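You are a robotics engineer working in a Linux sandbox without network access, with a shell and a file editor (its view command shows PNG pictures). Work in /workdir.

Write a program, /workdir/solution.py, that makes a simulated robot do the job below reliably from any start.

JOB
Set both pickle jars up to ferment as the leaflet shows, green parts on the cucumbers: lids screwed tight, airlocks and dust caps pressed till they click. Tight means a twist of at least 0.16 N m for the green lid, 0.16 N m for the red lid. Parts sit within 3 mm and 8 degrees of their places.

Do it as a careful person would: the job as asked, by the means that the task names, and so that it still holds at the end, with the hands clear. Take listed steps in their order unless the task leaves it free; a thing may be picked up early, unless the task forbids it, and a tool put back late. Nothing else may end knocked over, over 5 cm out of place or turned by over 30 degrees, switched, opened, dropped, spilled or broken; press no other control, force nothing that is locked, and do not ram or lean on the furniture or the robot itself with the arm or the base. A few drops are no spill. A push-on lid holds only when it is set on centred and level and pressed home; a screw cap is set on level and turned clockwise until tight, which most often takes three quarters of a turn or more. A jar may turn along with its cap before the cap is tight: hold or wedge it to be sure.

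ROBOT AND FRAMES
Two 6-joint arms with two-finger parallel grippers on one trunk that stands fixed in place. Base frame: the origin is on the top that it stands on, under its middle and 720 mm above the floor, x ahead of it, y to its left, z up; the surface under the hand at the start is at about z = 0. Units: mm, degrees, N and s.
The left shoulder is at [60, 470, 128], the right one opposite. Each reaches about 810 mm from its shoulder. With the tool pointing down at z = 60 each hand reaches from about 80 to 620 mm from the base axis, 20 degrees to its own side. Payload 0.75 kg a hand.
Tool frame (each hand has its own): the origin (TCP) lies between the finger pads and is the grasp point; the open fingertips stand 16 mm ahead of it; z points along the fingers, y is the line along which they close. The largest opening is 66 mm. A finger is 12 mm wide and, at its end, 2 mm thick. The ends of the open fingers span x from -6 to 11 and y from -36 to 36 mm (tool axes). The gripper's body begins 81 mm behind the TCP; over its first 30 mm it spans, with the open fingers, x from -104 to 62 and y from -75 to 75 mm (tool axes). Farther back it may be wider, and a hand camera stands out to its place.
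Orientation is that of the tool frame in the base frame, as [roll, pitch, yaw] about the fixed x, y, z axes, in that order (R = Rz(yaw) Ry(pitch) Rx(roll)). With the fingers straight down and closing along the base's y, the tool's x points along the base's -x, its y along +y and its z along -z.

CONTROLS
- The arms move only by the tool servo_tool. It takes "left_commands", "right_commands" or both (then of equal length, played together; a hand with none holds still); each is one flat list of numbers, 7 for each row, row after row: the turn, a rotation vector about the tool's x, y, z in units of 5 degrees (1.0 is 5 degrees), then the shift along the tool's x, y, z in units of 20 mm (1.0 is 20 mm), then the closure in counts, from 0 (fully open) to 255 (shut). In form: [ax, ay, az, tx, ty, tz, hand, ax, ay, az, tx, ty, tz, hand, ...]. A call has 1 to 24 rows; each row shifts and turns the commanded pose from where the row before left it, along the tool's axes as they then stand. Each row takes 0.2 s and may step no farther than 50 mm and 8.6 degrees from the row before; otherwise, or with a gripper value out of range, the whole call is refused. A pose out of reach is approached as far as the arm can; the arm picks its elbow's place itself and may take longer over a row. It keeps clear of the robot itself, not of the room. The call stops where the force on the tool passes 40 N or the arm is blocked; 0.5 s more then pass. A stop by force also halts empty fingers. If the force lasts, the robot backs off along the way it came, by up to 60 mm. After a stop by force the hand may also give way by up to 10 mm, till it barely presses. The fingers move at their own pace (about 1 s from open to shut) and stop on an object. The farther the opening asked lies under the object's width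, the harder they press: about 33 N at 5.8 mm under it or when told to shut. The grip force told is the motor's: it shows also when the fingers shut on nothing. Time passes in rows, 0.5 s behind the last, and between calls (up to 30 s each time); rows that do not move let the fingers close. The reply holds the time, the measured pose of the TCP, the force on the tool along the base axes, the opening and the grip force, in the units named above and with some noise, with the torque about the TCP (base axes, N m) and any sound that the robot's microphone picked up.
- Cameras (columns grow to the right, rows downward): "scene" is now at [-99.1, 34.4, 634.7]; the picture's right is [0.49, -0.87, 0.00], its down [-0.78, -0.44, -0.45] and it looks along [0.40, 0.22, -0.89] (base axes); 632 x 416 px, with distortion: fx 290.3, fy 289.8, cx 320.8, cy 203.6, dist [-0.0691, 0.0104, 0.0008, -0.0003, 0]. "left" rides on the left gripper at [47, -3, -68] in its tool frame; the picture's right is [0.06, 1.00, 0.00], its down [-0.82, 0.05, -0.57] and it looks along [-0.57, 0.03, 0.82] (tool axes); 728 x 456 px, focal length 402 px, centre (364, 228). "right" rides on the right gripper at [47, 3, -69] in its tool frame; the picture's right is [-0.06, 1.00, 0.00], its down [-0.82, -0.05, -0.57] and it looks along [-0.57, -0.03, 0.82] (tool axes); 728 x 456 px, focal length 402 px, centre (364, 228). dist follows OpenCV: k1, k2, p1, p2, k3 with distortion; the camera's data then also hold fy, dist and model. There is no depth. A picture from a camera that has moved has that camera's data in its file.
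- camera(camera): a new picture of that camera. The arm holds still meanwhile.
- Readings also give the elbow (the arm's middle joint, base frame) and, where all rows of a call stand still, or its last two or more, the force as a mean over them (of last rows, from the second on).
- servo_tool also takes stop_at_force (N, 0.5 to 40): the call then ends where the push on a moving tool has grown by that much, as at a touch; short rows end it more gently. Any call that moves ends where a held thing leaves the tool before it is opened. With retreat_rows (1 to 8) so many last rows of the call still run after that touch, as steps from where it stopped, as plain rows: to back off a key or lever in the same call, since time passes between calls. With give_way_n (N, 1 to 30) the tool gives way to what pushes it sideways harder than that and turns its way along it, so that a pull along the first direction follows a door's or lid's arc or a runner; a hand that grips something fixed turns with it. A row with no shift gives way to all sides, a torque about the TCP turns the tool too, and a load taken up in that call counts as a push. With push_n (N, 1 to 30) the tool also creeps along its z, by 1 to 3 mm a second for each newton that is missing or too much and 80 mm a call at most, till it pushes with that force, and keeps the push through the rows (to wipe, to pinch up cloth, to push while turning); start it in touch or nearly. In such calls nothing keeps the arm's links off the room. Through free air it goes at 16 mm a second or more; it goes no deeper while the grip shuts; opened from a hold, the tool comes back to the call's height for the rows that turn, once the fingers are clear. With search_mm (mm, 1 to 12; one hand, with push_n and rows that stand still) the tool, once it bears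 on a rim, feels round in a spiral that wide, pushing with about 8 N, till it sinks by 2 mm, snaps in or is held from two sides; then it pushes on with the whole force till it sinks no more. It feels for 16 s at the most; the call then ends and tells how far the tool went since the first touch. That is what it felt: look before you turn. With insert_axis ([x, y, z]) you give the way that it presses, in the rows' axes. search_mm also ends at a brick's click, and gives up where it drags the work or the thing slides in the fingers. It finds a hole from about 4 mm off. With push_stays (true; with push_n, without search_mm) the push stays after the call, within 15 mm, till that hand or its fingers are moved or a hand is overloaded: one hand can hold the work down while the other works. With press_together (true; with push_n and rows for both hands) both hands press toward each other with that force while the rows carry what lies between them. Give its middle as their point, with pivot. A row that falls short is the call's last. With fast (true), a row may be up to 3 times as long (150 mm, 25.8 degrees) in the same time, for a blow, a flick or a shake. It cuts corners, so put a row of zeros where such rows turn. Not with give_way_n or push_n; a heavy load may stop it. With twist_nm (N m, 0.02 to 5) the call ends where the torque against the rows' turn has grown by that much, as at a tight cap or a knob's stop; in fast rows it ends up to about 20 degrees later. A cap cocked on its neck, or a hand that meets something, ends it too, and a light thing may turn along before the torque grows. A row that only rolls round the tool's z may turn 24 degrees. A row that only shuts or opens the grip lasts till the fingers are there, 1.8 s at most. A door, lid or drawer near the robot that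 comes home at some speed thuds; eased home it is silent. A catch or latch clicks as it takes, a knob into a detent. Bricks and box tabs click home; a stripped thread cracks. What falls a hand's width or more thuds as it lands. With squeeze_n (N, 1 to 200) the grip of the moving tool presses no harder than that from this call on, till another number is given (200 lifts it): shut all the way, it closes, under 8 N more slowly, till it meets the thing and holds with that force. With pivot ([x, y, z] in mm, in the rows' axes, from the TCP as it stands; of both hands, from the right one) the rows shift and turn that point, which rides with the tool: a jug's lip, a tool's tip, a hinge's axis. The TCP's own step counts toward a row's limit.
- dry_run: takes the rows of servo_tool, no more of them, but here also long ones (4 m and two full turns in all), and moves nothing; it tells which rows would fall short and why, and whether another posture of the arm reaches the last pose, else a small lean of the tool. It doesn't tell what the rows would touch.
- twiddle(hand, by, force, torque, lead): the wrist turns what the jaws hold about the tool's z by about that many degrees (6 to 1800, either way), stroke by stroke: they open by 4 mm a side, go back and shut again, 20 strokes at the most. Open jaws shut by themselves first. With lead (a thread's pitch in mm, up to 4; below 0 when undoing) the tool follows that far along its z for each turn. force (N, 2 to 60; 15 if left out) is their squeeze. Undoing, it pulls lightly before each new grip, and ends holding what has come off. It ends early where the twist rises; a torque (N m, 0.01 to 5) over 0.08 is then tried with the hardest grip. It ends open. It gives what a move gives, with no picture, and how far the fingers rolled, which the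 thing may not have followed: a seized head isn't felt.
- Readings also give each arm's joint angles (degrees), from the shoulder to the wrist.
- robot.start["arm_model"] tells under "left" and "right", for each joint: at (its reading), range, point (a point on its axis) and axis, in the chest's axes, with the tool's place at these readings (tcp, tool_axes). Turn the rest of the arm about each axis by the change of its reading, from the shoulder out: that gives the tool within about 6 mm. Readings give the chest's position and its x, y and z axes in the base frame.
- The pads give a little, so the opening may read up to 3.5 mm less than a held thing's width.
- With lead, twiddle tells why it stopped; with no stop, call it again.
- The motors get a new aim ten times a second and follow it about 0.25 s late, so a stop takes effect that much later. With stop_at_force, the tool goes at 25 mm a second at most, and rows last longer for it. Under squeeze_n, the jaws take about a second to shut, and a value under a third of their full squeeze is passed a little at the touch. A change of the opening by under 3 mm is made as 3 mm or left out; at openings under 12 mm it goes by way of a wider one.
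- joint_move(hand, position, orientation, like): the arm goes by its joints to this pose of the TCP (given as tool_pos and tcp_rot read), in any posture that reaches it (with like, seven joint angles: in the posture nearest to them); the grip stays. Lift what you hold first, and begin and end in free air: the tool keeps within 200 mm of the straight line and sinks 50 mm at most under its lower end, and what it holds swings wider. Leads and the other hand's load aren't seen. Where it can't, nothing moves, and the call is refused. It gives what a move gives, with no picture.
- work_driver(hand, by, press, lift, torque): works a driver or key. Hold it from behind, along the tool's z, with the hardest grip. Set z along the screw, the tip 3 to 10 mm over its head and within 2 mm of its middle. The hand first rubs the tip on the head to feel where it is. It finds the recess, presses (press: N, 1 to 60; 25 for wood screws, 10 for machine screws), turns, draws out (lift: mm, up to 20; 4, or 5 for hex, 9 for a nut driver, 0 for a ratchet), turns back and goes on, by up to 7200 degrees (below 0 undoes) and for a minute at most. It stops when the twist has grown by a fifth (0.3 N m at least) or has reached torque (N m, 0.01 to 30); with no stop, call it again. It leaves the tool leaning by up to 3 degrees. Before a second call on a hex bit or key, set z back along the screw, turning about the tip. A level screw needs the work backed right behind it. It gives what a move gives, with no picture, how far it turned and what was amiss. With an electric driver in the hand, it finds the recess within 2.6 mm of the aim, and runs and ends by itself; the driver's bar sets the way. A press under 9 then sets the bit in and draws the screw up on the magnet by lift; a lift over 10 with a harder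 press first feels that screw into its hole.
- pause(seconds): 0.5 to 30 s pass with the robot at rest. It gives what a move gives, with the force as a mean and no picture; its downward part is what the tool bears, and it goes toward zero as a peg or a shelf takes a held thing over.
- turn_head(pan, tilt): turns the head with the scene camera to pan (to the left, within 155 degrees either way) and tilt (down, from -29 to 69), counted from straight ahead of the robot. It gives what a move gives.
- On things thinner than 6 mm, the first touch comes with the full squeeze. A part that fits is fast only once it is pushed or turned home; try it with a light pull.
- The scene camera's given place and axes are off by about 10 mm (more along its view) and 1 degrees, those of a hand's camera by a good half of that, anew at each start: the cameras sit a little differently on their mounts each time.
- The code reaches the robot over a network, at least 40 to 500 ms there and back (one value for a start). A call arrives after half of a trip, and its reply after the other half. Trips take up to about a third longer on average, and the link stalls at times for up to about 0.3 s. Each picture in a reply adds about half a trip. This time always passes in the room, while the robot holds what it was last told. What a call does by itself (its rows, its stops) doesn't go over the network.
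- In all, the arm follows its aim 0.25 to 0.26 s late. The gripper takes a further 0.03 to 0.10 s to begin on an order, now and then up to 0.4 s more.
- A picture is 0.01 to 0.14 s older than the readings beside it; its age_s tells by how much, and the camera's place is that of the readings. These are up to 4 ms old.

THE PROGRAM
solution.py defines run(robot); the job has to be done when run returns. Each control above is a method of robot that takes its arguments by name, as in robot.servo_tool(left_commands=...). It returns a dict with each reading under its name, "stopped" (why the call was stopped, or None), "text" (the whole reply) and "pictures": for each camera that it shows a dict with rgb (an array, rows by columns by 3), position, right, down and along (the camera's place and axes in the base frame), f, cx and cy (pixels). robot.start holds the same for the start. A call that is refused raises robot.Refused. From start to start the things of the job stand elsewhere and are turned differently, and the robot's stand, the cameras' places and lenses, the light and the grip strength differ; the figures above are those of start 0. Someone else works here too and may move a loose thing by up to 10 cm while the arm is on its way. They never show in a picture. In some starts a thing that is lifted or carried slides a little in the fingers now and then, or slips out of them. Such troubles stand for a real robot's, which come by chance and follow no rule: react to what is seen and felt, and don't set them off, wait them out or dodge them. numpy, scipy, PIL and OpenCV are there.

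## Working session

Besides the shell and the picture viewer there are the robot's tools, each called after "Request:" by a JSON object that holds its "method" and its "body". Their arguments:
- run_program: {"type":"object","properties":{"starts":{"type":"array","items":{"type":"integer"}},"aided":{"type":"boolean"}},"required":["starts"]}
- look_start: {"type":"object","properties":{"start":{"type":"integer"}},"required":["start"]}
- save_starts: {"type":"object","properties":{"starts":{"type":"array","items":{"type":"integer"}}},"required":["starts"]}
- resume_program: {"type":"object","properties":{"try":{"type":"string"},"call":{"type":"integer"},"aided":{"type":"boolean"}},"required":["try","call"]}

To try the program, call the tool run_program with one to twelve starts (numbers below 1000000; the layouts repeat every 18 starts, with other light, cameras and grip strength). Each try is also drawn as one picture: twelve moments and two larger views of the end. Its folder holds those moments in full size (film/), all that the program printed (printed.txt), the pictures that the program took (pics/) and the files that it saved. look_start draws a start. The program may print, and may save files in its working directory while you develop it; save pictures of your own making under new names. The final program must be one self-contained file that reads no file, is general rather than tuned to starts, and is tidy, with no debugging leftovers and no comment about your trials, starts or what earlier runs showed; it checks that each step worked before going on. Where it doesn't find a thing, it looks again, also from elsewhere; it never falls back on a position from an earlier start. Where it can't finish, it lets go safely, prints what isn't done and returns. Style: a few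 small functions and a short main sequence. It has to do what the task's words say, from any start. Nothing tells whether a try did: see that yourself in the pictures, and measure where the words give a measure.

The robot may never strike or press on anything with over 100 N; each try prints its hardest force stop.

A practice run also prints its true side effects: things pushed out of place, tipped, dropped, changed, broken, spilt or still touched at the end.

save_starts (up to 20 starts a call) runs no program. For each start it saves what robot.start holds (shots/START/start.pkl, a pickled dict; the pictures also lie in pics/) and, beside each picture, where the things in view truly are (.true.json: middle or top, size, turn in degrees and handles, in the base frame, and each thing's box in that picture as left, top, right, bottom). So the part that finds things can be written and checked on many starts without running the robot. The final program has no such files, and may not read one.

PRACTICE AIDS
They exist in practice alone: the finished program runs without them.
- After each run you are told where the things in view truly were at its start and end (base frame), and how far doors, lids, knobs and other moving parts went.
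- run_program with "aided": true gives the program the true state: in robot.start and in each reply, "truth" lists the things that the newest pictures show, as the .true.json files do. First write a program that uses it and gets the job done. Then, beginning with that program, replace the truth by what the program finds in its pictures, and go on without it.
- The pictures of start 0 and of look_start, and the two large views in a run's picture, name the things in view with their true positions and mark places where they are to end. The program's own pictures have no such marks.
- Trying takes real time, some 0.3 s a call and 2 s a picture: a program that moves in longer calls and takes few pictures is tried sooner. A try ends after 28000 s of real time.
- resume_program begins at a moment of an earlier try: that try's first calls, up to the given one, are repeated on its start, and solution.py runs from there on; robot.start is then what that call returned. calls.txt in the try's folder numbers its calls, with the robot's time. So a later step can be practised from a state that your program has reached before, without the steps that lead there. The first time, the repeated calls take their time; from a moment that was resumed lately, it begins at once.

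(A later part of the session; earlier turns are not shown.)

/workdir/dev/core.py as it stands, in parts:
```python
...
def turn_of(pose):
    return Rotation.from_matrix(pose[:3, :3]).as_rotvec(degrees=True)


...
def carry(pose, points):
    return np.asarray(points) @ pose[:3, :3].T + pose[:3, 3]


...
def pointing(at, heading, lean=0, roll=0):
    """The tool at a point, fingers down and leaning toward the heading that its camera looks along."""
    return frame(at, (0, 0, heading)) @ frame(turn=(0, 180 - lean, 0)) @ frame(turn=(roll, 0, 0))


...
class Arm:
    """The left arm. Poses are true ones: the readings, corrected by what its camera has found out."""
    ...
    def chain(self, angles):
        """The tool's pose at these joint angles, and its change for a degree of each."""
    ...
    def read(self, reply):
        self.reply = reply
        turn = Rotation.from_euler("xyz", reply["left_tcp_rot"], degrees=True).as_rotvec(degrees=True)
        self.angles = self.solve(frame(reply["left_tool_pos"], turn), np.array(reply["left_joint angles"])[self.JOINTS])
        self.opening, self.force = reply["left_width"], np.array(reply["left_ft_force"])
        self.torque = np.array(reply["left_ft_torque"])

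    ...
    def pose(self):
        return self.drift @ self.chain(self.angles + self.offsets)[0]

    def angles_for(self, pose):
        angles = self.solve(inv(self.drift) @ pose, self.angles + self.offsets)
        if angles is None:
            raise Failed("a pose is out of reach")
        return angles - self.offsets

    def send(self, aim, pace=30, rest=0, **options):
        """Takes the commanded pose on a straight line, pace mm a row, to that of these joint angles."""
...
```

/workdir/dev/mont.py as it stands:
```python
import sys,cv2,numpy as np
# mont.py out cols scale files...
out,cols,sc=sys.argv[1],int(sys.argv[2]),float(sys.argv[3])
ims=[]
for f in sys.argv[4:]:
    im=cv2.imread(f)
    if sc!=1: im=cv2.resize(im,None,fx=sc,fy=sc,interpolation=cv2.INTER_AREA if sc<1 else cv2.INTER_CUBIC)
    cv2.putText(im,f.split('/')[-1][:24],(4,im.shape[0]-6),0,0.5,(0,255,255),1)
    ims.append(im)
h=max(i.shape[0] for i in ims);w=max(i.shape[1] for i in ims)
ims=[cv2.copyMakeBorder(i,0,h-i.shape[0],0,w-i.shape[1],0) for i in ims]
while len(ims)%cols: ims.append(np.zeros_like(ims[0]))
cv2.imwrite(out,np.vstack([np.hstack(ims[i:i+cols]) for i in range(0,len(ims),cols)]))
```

```bash
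cd /workdir/runs/006_start1; head -28 printed.txt | cut -c1-170; python3 /workdir/dev/mont.py /tmp/a.png 3 0.8 ov00[2468]* ov01[02]*
```

```text
mount [ 1.88  4.83 -9.45  0.41  0.97 -0.53] [np.float64(1.0)]
view 0.64 [0.99] [ 1.1 -0.6  1.6 -2.6  2.6 -0.8]
  calib [ 0.02 -0.    3.68 -0.44  0.02  0.    0.    0.    0.   -0.   -0.   -6.27 -4.02  0.01  0.06] 0.1
view 0.57 [0.99] [-2.5  2.1  2.2  0.3 -0.2 -0. ]
  calib [ 0.19 -0.36  3.6  -0.2  -1.73 -0.07 -0.01 -0.02  0.14 -0.07 -0.02 -6.57 -6.47 -0.07 -1.7 ] 1.8
view 0.54 [0.97] [-2.6 -0.3 -1.7 -0.  -0.4 -0.2]
  calib [ 0.46 -0.46  3.56 -0.4  -1.46 -0.14  0.07  0.    0.07 -0.07 -0.01 -4.58 -7.49 -0.32 -1.36] 4.0
view 0.74 [0.98] [-1.   1.8 -0.7 -0.2 -0.4 -0.2]
  calib [ 0.24 -0.18  3.49 -0.5  -1.1  -0.15  0.07  0.02  0.05 -0.12 -0.03 -4.81 -6.68 -0.4  -0.98] 4.2
view 0.56 [0.88] [-0.2 -1.6 -0.3  0.4  0.1  0.2]
  calib [ 0.29 -0.11  3.44 -0.57 -0.94 -0.11  0.06 -0.03  0.02 -0.09 -0.03 -4.27 -6.47 -0.83 -0.85] 4.9
view 0.64 [0.89] [ 3.9 -1.7 -0.   0.5  1.1  0.2]
  calib [ 0.39  0.04  3.4  -0.75 -0.67 -0.12  0.03 -0.    0.02 -0.11 -0.03 -3.91 -6.29 -2.18 -0.61] 5.6
[326.09 178.71   9.82] [ 0.    0.   -0.61]
   settle 7 [ 0.22 -0.37  0.44  0.02 -0.06 -0.07] [[-0.15, -0.43, -0.52, -0.12, -0.1, -0.26], [-0.06, 0.41, 0.27, 0.2, -0.01, -0.06]]
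   look [ 0.47  0.44  0.82 -0.03 -0.    0.13] [0.85 0.9 ]
   measure green jar [ 1.12 -0.76 -0.12  0.    0.   -0.32] 0.83
   settle 7 [ 0.35  0.26  0.42  0.07 -0.09  0.14] [[-0.02, -0.56, -0.45, 0.02, -0.17, -0.19], [0.09, 0.34, 0.33, 0.24, 0.22, 0.15]]
   look [ 0.6   0.74  0.65 -0.02  0.01  0.11] [0.69 0.6 ]
   measure green jar [0.04 0.07 0.01 0.   0.   0.08] 0.71
   settle 2 [-0.09 -0.3   0.35  0.01  0.07 -0.05] [[-0.02, -0.97, -0.45, 0.02, -0.18, -0.03], [0.09, 0.34, 0.62, 0.41, 0.22, 0.11]]
   look [-1.11 -0.25 -0.11  0.01 -0.1   0.11] [0.79 1.  ]
   measure green weight [-0.12 -0.17  0.1  -0.    0.    0.  ] 0.78
   settle 2 [ 0.06  0.29  0.05 -0.15  0.07 -0.28] [[-0.25, -0.88, -0.37, 0.55, -0.27, -0.88], [0.09, 0.26, 0.48, 0.76, 0.22, -0.44]]
   look [-0.24 -0.28 -1.    0.   -0.07  0.09] [0.56 1.  ]
   measure green weight [-0.05  0.39  0.03 -0.   -0.    0.  ] 0.64
   settle 7 [-0.16 -0.61  0.22  0.1  -0.02 -0.13] [[-0.18, -0.62, -0.48, 0.01, 0.1, -0.3], [0.08, 0.21, 0.26, 0.57, 0.44, -0.1]]
   look [ 0.5  -0.21  0.27  0.11  0.01  0.06] [0.72 0.74]
```

View /tmp/a.png

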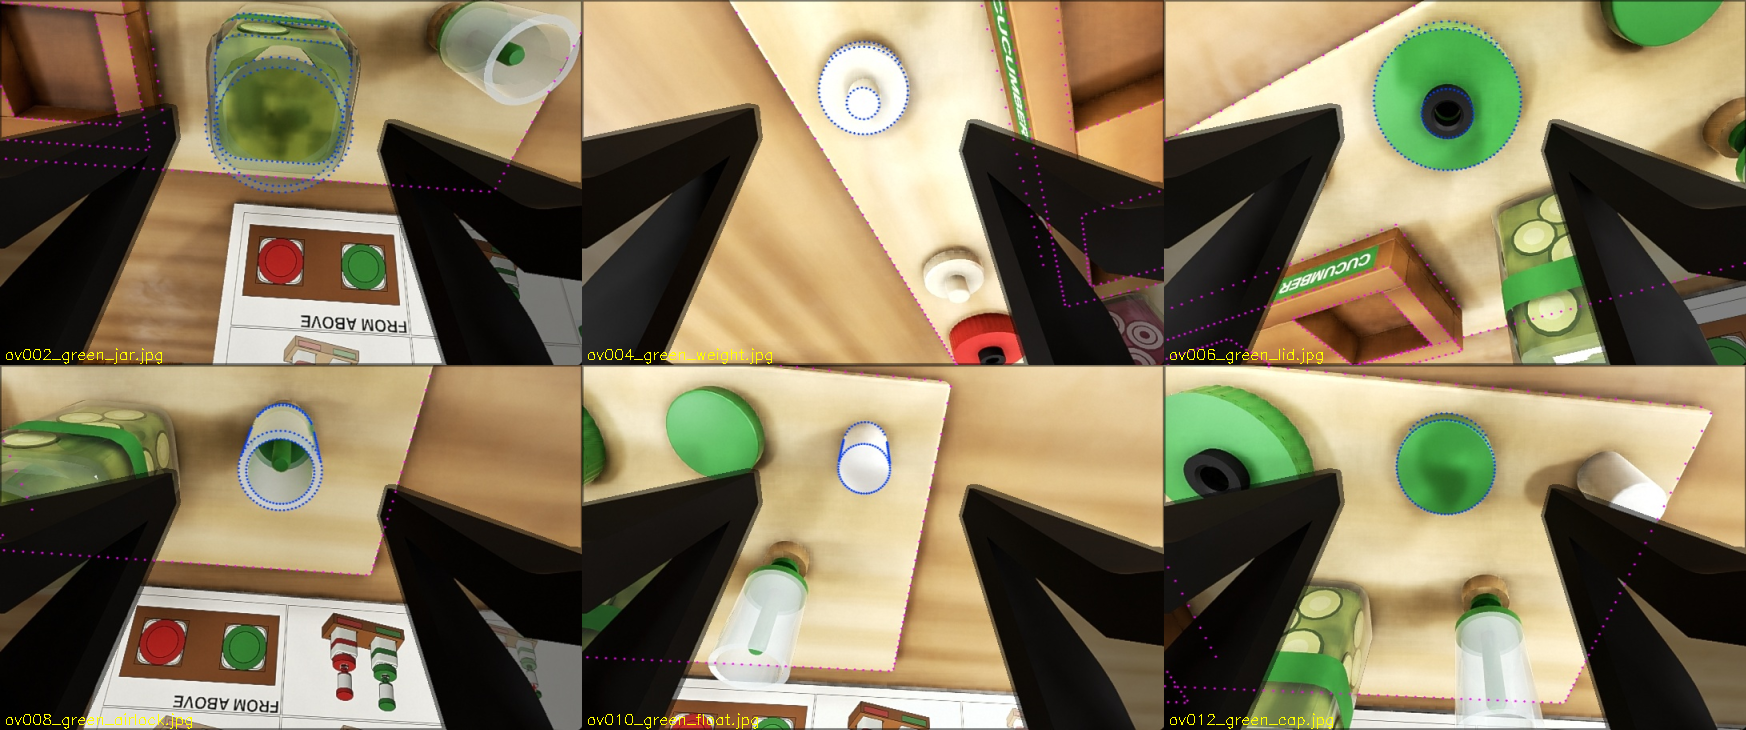

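```bash
cd /workdir; cat > solution.py <<'EOF'
import sys; sys.path.insert(0,'/workdir/dev')
from dbg import *
def run(robot):
    arm=Arm(robot); out=[]
    for p,h in [((330,240,200),-40),((225,440,130),0),((330,130,260),-50),((240,-40,130),-70)]:
        g=pointing(p,h); q=arm.angles_for(g); g=arm.chain(q)[0]
        if out: arm.send(q)
        arm.read(robot.joint_move(hand='left',position=g[:3,3].tolist(),orientation=Rotation.from_matrix(g[:3,:3]).as_euler('xyz',degrees=True).tolist(),like=np.insert(q,2,0).tolist()))
        arm.aim=q
        out.append((q,arm.angles,arm.reply['left_joint angles'],arm.force))
        for s in [1]*8+[-1]*16+[1]*12:
            arm.send(arm.aim+s*np.array([0.1,0.25,-0.2,0.12,0.12,0.12]))
            out.append((arm.aim,arm.angles,arm.reply['left_joint angles'],arm.force))
    pickle.dump(out,open('out.pkl','wb'))
EOF
```

```text
(no output)
```

Request:
{"method": "run_program", "body": {"starts": [2]}}

```text
start 2: the program ran to its end; ended at 131 s after 151 calls; force stops 0; side effects: none; picture: runs/007_start2/film.png
truly, at the start (base frame, mm): cucumber jar middle [320.0, 365.0, 65.0], turned -90.0 degrees; pickle weight middle [225.0, 255.0, 24.0], turned -90.0 degrees; airlock float middle [220.0, 503.0, 29.0], turned -90.0 degrees; onion jar middle [320.0, 5.0, 65.0], turned -90.0 degrees; pickle weight middle [225.0, 115.0, 24.0], turned -90.0 degrees; airlock float middle [220.0, -133.0, 29.0], turned -90.0 degrees; green lid middle [226.0, 345.0, 24.0], turned -90.0 degrees; green airlock middle [295.0, 460.0, 51.0], turned -90.0 degrees; green dust cap middle [220.0, 433.0, 18.0], turned -90.0 degrees; red lid middle [226.0, 25.0, 24.0], turned -90.0 degrees; red airlock middle [295.0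, -90.0, 51.0], turned -90.0 degrees; red dust cap middle [220.0, -63.0, 18.0], turned -90.0 degrees; teal gym shorts middle [409.0, -324.0, 34.0], its own corners (two of the hem, then the upper outer ends) [[363.0, -314.0, 1.0], [372.0, -443.0, 1.0], [476.0, -442.0, 5.0], [502.0, -294.0, 2.0]], the middle of its top edge [429.0, -400.0, 1.0], 18% lying open; pickling leaflet middle [555.0, 435.0, 133.0], turned -90.0 degrees; jar stand middle [330.0, 185.0, 27.0], turned -90.0 degrees; pickling board middle [300.0, 185.0, 11.0], turned -90.0 degrees
truly, at the end (base frame, mm): cucumber jar middle [320.0, 365.0, 65.0], turned -90.0 degrees; pickle weight middle [225.0, 255.0, 24.0], turned -90.0 degrees; airlock float middle [220.0, 503.0, 29.0], turned -90.0 degrees; onion jar middle [320.0, 5.0, 65.0], turned -90.0 degrees; pickle weight middle [225.0, 115.0, 24.0], turned -90.0 degrees; airlock float middle [220.0, -133.0, 29.0], turned -90.0 degrees; green lid middle [226.0, 345.0, 24.0], turned -90.0 degrees; green dust cap middle [220.0, 433.0, 18.0], turned -90.0 degrees; red lid middle [226.0, 25.0, 24.0], turned -90.0 degrees; red airlock middle [295.0, -90.0, 51.0], turned -90.0 degrees; red dust cap middle [220.0, -63.0, 18.0], turned -90.0 degrees; teal gym shorts middle [409.0, -324.0, 34.0], its own corners (two of the hem, then the upper outer ends) [[363.0, -314.0, 1.0], [372.0, -443.0, 1.0], [476.0, -442.0, 5.0], [502.0, -294.0, 2.0]], the middle of its top edge [429.0, -400.0, 1.0], 18% lying open; pickling board middle [300.0, 185.0, 11.0], turned -90.0 degrees; jar stand middle [330.0, 185.0, 27.0], turned -90.0 degrees
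```

```bash
cd /workdir; python3 -c "
import pickle,numpy as np,cv2
o=pickle.load(open('runs/007_start2/out.pkl','rb'))
A=np.array([x[0] for x in o]).reshape(4,-1,6);Q=np.array([x[1] for x in o]).reshape(4,-1,6);Jr=np.array([x[2] for x in o])[:,[0,1,3,4,5,6]].reshape(4,-1,6)
im=np.full((4*250,6*300,3),255,np.uint8)
for i in range(4):
  for j in range(6):
    S=110/np.abs(A[i,:,j]-A[i,0,j]).max()
    for D,c in ((A,(200,200,200)),(Jr,(0,160,0)),(Q,(0,0,255))):
      P=np.c_[j*300+10+np.arange(37)*7.5,i*250+125-(D[i,:,j]-A[i,0,j])*S]
      cv2.polylines(im,[(P*16).astype(np.int32)],False,c,1,cv2.LINE_AA,4)
cv2.imwrite('/tmp/a.png',im)
np.set_printoptions(suppress=True,precision=2)
E=A-Q
for i in range(4): print(E[i,[7,8,35,36]].mean(0),E[i,21:25].mean(0), (Jr-Q)[i].mean(0),(Jr-Q)[i].std(0))
"
```

```text
[ 0.22 -0.18 -0.88  0.2   0.1   0.27] [-0.17 -1.15 -0.15 -0.17 -0.16 -0.16] [ 0.03  0.03  0.   -0.01 -0.03  0.01] [0.03 0.04 0.04 0.03 0.05 0.05]
[ 0.07  0.24 -0.97  0.15  0.17  0.11] [-0.17 -0.38  0.   -0.   -0.35 -0.31] [ 0.08  0.01  0.04 -0.   -0.03  0.08] [0.06 0.05 0.04 0.05 0.04 0.07]
[ 0.01 -0.12 -1.15  0.2   0.28 -0.02] [-0.21 -1.75 -0.06 -0.04 -0.23 -0.33] [ 0.02  0.04  0.   -0.01 -0.03  0.03] [0.03 0.05 0.07 0.03 0.05 0.03]
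[ 0.13 -0.67 -0.23  0.22 -0.18  0.17] [-0.11 -2.24 -0.04 -0.1  -0.06 -0.11] [ 0.    0.06 -0.06 -0.01 -0.    0.02] [0.03 0.05 0.09 0.03 0.06 0.04]
```

View /tmp/a.png

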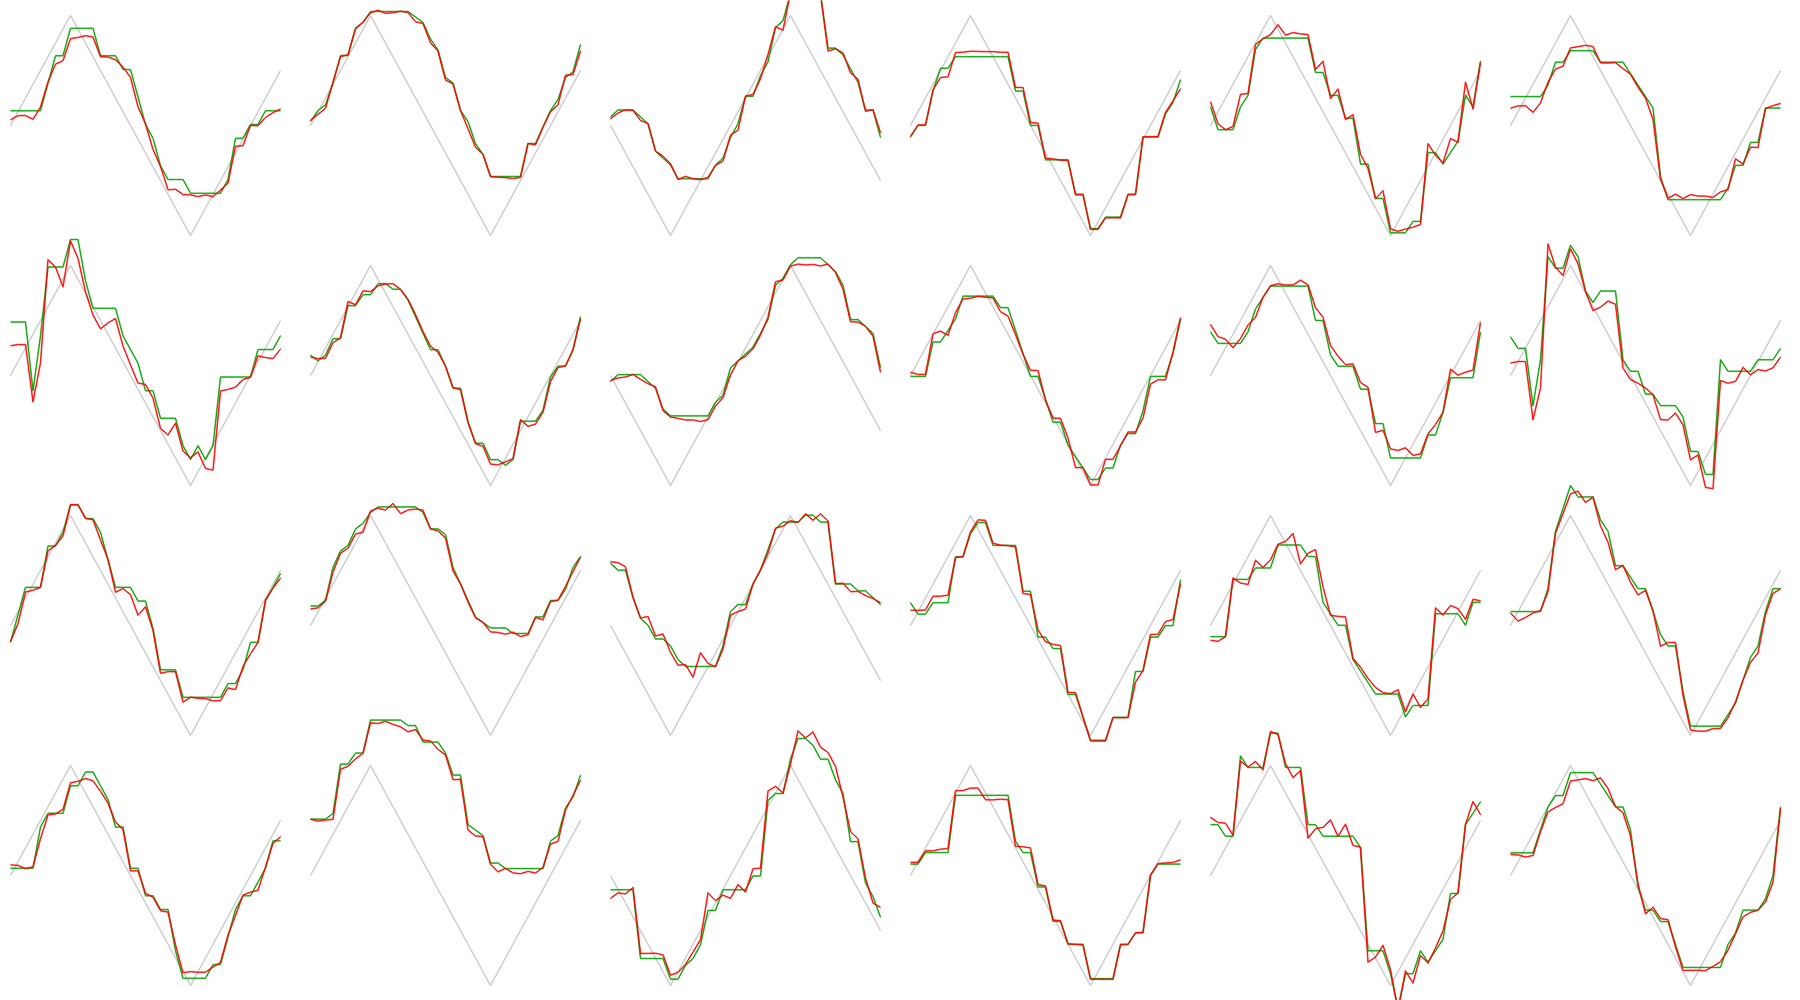

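```bash
cd /workdir; cat > solution.py <<'EOF'
import sys; sys.path.insert(0,'/workdir/dev')
from dbg import *
def run(robot):
    arm=Arm(robot); out=[]
    for p,h in [((330,240,200),-40),((225,440,130),0)]:
        g=pointing(p,h); arm.send(arm.angles_for(g))
        for name,rows in [('zero',[[0]*7]*6),('tiny',[[0,0,0,0,0,0.001,0],[0,0,0,0,0,-0.001,0]]*4),('down',[[0,0,0,0,0,0.05,0]]*14),('up',[[0,0,0,0,0,-0.1,0]]*7),('y',[[0,0,0,0,0.02,0,0]]*14),('x',[[0,0,0,0.02,0,0,0]]*14),('slowdown',[[0,0,0,0,0,0.02,0]*10]*6)]:
            D=[]
            for row in rows:
                arm.read(robot.servo_tool(left_commands=row))
                D.append(np.r_[carry(inv(g),arm.pose[:3,3]),turn_of(inv(g)@arm.pose)])
            out.append((name,np.array(D)))
        arm.aim=arm.angles
    pickle.dump(out,open('out.pkl','wb'))
EOF
```

```text
(no output)
```

Request:
{"method": "run_program", "body": {"starts": [2]}}

```text
start 2: the program ran to its end; ended at 140 s after 140 calls; force stops 0; side effects: none; picture: runs/008_start2/film.png
truly, at the start (base frame, mm): cucumber jar middle [320.0, 365.0, 65.0], turned -90.0 degrees; pickle weight middle [225.0, 255.0, 24.0], turned -90.0 degrees; airlock float middle [220.0, 503.0, 29.0], turned -90.0 degrees; onion jar middle [320.0, 5.0, 65.0], turned -90.0 degrees; pickle weight middle [225.0, 115.0, 24.0], turned -90.0 degrees; airlock float middle [220.0, -133.0, 29.0], turned -90.0 degrees; green lid middle [226.0, 345.0, 24.0], turned -90.0 degrees; green airlock middle [295.0, 460.0, 51.0], turned -90.0 degrees; green dust cap middle [220.0, 433.0, 18.0], turned -90.0 degrees; red lid middle [226.0, 25.0, 24.0], turned -90.0 degrees; red airlock middle [295.0, -90.0, 51.0], turned -90.0 degrees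; red dust cap middle [220.0, -63.0, 18.0], turned -90.0 degrees; teal gym shorts middle [409.0, -324.0, 34.0], its own corners (two of the hem, then the upper outer ends) [[363.0, -314.0, 1.0], [372.0, -443.0, 1.0], [476.0, -442.0, 5.0], [502.0, -294.0, 2.0]], the middle of its top edge [429.0, -400.0, 1.0], 18% lying open; pickling leaflet middle [555.0, 435.0, 133.0], turned -90.0 degrees; jar stand middle [330.0, 185.0, 27.0], turned -90.0 degrees; pickling board middle [300.0, 185.0, 11.0], turned -90.0 degrees
truly, at the end (base frame, mm): cucumber jar middle [320.0, 365.0, 65.0], turned -90.0 degrees; pickle weight middle [225.0, 255.0, 24.0], turned -90.0 degrees; airlock float middle [220.0, 503.0, 29.0], turned -90.0 degrees; onion jar middle [320.0, 5.0, 65.0], turned -90.0 degrees; pickle weight middle [225.0, 115.0, 24.0], turned -90.0 degrees; airlock float middle [220.0, -133.0, 29.0], turned -90.0 degrees; green lid middle [226.0, 345.0, 24.0], turned -90.0 degrees; green airlock middle [295.0, 460.0, 51.0], turned -90.0 degrees; green dust cap middle [220.0, 433.0, 18.0], turned -90.0 degrees; red lid middle [226.0, 25.0, 24.0], turned -90.0 degrees; red airlock middle [295.0, -90.0, 51.0], turned -90.0 degrees; red dust cap middle [220.0, -63.0, 18.0], turned -90.0 degrees; teal gym shorts middle [409.0, -324.0, 34.0], its own corners (two of the hem, then the upper outer ends) [[363.0, -314.0, 1.0], [372.0, -443.0, 1.0], [476.0, -442.0, 5.0], [502.0, -294.0, 2.0]], the middle of its top edge [429.0, -400.0, 1.0], 18% lying open; pickling board middle [300.0, 185.0, 11.0], turned -90.0 degrees; jar stand middle [330.0, 185.0, 27.0], turned -90.0 degrees; pickling leaflet middle [555.0, 435.0, 133.0], turned -90.0 degrees
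```

```bash
cd /workdir; python3 -c "
import pickle,numpy as np
np.set_printoptions(suppress=True,precision=1,linewidth=200)
for n,D in pickle.load(open('runs/008_start2/out.pkl','rb')):
    print(n); print(D.T[[0,1,2,4]])
"
```

```text
zero
[[ 0.9  0.7  0.5  0.4  0.2  0.2]
 [-0.3 -0.3 -0.3 -0.3 -0.3 -0.1]
 [ 2.2  2.1  2.   1.9  1.9  1.7]
 [ 0.6  0.6  0.6  0.6  0.5  0.5]]
tiny
[[ 0.2  0.  -0.1 -0.3 -0.3 -0.4 -0.6 -0.6]
 [-0.1 -0.1 -0.2 -0.2 -0.2 -0.2 -0.2 -0.2]
 [ 1.6  1.6  1.5  1.5  1.5  1.4  1.4  1.4]
 [ 0.5  0.5  0.5  0.4  0.4  0.4  0.4  0.4]]
down
[[-0.8 -0.9 -0.9 -1.2 -1.1 -0.9 -0.2  0.  -0.  -1.  -1.1 -1.5 -1.  -1. ]
 [-0.4 -0.3  0.3  0.3  0.4  0.3  0.3  0.4  0.4  0.6  0.5  0.4  0.4  0.6]
 [ 1.3  1.3  2.6  2.9  3.   4.1  6.7  7.8  8.   8.7  8.9  9.3 10.7 11.6]
 [ 0.3  0.3  0.3  0.2  0.2  0.3  0.3  0.4  0.3 -0.  -0.  -0.1 -0.  -0. ]]
up
[[-0.8  0.3  1.3  0.9  1.2  1.4  1.4]
 [ 0.5  0.5  0.6  0.5  0.6  0.6  1.2]
 [11.7 11.9 11.6  8.9  7.7  7.1  5. ]
 [ 0.   0.3  0.7  0.7  0.7  0.9  0.8]]
y
[[0.4 0.2 0.3 0.3 0.2 0.2 0.4 0.4 0.3 0.3 0.3 0.2 0.3 0.2]
 [1.2 1.2 2.1 2.1 2.2 2.2 2.8 2.8 2.9 3.5 4.2 4.9 5.2 5.3]
 [3.8 3.6 3.5 3.4 3.3 3.1 3.  2.9 2.8 2.7 2.7 2.7 2.4 2.4]
 [0.7 0.7 0.6 0.6 0.6 0.6 0.6 0.6 0.6 0.6 0.6 0.6 0.6 0.6]]
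x
[[0.2 0.3 0.4 0.4 0.4 0.5 0.9 1.  1.2 2.1 2.4 2.7 2.8 2.9]
 [5.3 5.8 5.7 5.8 6.2 6.2 6.2 6.2 6.2 6.1 6.1 6.1 6.1 6.1]
 [2.3 2.3 2.3 2.3 2.4 2.5 2.9 2.9 2.8 3.1 3.3 3.6 3.6 3.7]
 [0.6 0.6 0.6 0.6 0.6 0.6 0.7 0.7 0.7 0.8 0.8 0.9 0.9 0.9]]
slowdown
[[ 4.1  4.   4.1  4.6  4.3  4.9]
 [ 6.2  6.2  6.2  6.7  6.7  6.9]
 [ 7.2  9.3 13.2 16.2 19.1 22.9]
 [ 0.9  0.7  0.6  0.5  0.3  0.2]]
zero
[[-0.7 -0.5 -0.4 -0.2 -0.5 -0.4]
 [-2.4 -2.4 -2.4 -2.3 -2.5 -2.5]
 [ 0.2  0.3  0.4  0.5  0.6  0.6]
 [-0.3 -0.2 -0.2 -0.2 -0.2 -0.1]]
tiny
[[-0.3 -0.2 -0.1  0.   0.4  0.5  0.6  0.6]
 [-2.5 -2.5 -2.5 -2.4 -2.3 -2.1 -2.1 -2.1]
 [ 0.7  0.8  0.8  0.9  1.1  1.2  1.2  1.3]
 [-0.1 -0.1 -0.1 -0.1 -0.1  0.   0.   0. ]]
down
[[ 0.7  0.8  0.5  0.1 -0.1  0.4  0.4  0.3  0.8  0.8  1.5  0.8  0.4  0.3]
 [-1.9 -1.8 -1.7 -1.8 -1.6 -1.3 -1.3 -1.4 -1.3 -1.1 -0.9 -0.7 -0.8 -0.3]
 [ 1.5  1.6  2.4  3.8  4.5  6.   6.3  7.3  8.9 10.1 11.6 12.  12.3 13.5]
 [ 0.   0.  -0.2 -0.3 -0.5 -0.4 -0.4 -0.4 -0.3 -0.4 -0.3 -0.3 -0.4 -0.4]]
up
[[ 0.4  1.9  2.8  2.7  2.6  2.5  2.8]
 [-0.2  0.1  0.1  0.3  0.1  0.3  0.2]
 [13.7 13.6 12.9 10.8  8.6  7.6  5.3]
 [-0.4  0.1  0.4  0.6  0.6  0.6  0.6]]
y
[[ 2.7  2.7  2.6  2.4  2.4  2.5  2.4  2.3  2.2  2.   1.9  1.9  1.5  1.4]
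 [ 0.1 -0.1 -0.1  0.9  1.5  1.5  2.   2.   1.9  2.4  2.9  2.9  4.7  4.9]
 [ 5.   4.4  4.3  4.1  4.2  4.1  3.9  3.7  3.6  3.4  3.3  3.2  3.2  3.1]
 [ 0.5  0.4  0.4  0.4  0.3  0.4  0.4  0.4  0.3  0.3  0.3  0.3  0.3  0.2]]
x
[[ 1.4  1.5  1.7  2.1  2.2  3.   3.1  3.2  3.2  3.3  3.5  3.5  3.6  3.8]
 [ 4.9  4.9  4.6  4.7  4.7  5.1  5.1  5.1  5.1  4.9  4.9  4.8  4.8  4.8]
 [ 3.1  3.1  2.2  1.9  1.9  1.4  1.5  1.5  1.6  1.4  1.2  1.2  1.1  1.2]
 [ 0.2  0.2 -0.1 -0.1 -0.1  0.   0.   0.   0.  -0.1 -0.1 -0.1 -0.2 -0.1]]
slowdown
[[ 5.   5.6  5.2  5.5  5.9  5.5]
 [ 5.3  4.8  5.8  5.2  5.   4.7]
 [ 4.7  8.  11.3 16.  20.  23.6]
 [-0.1 -0.3 -0.4 -0.3 -0.4 -0.4]]
```

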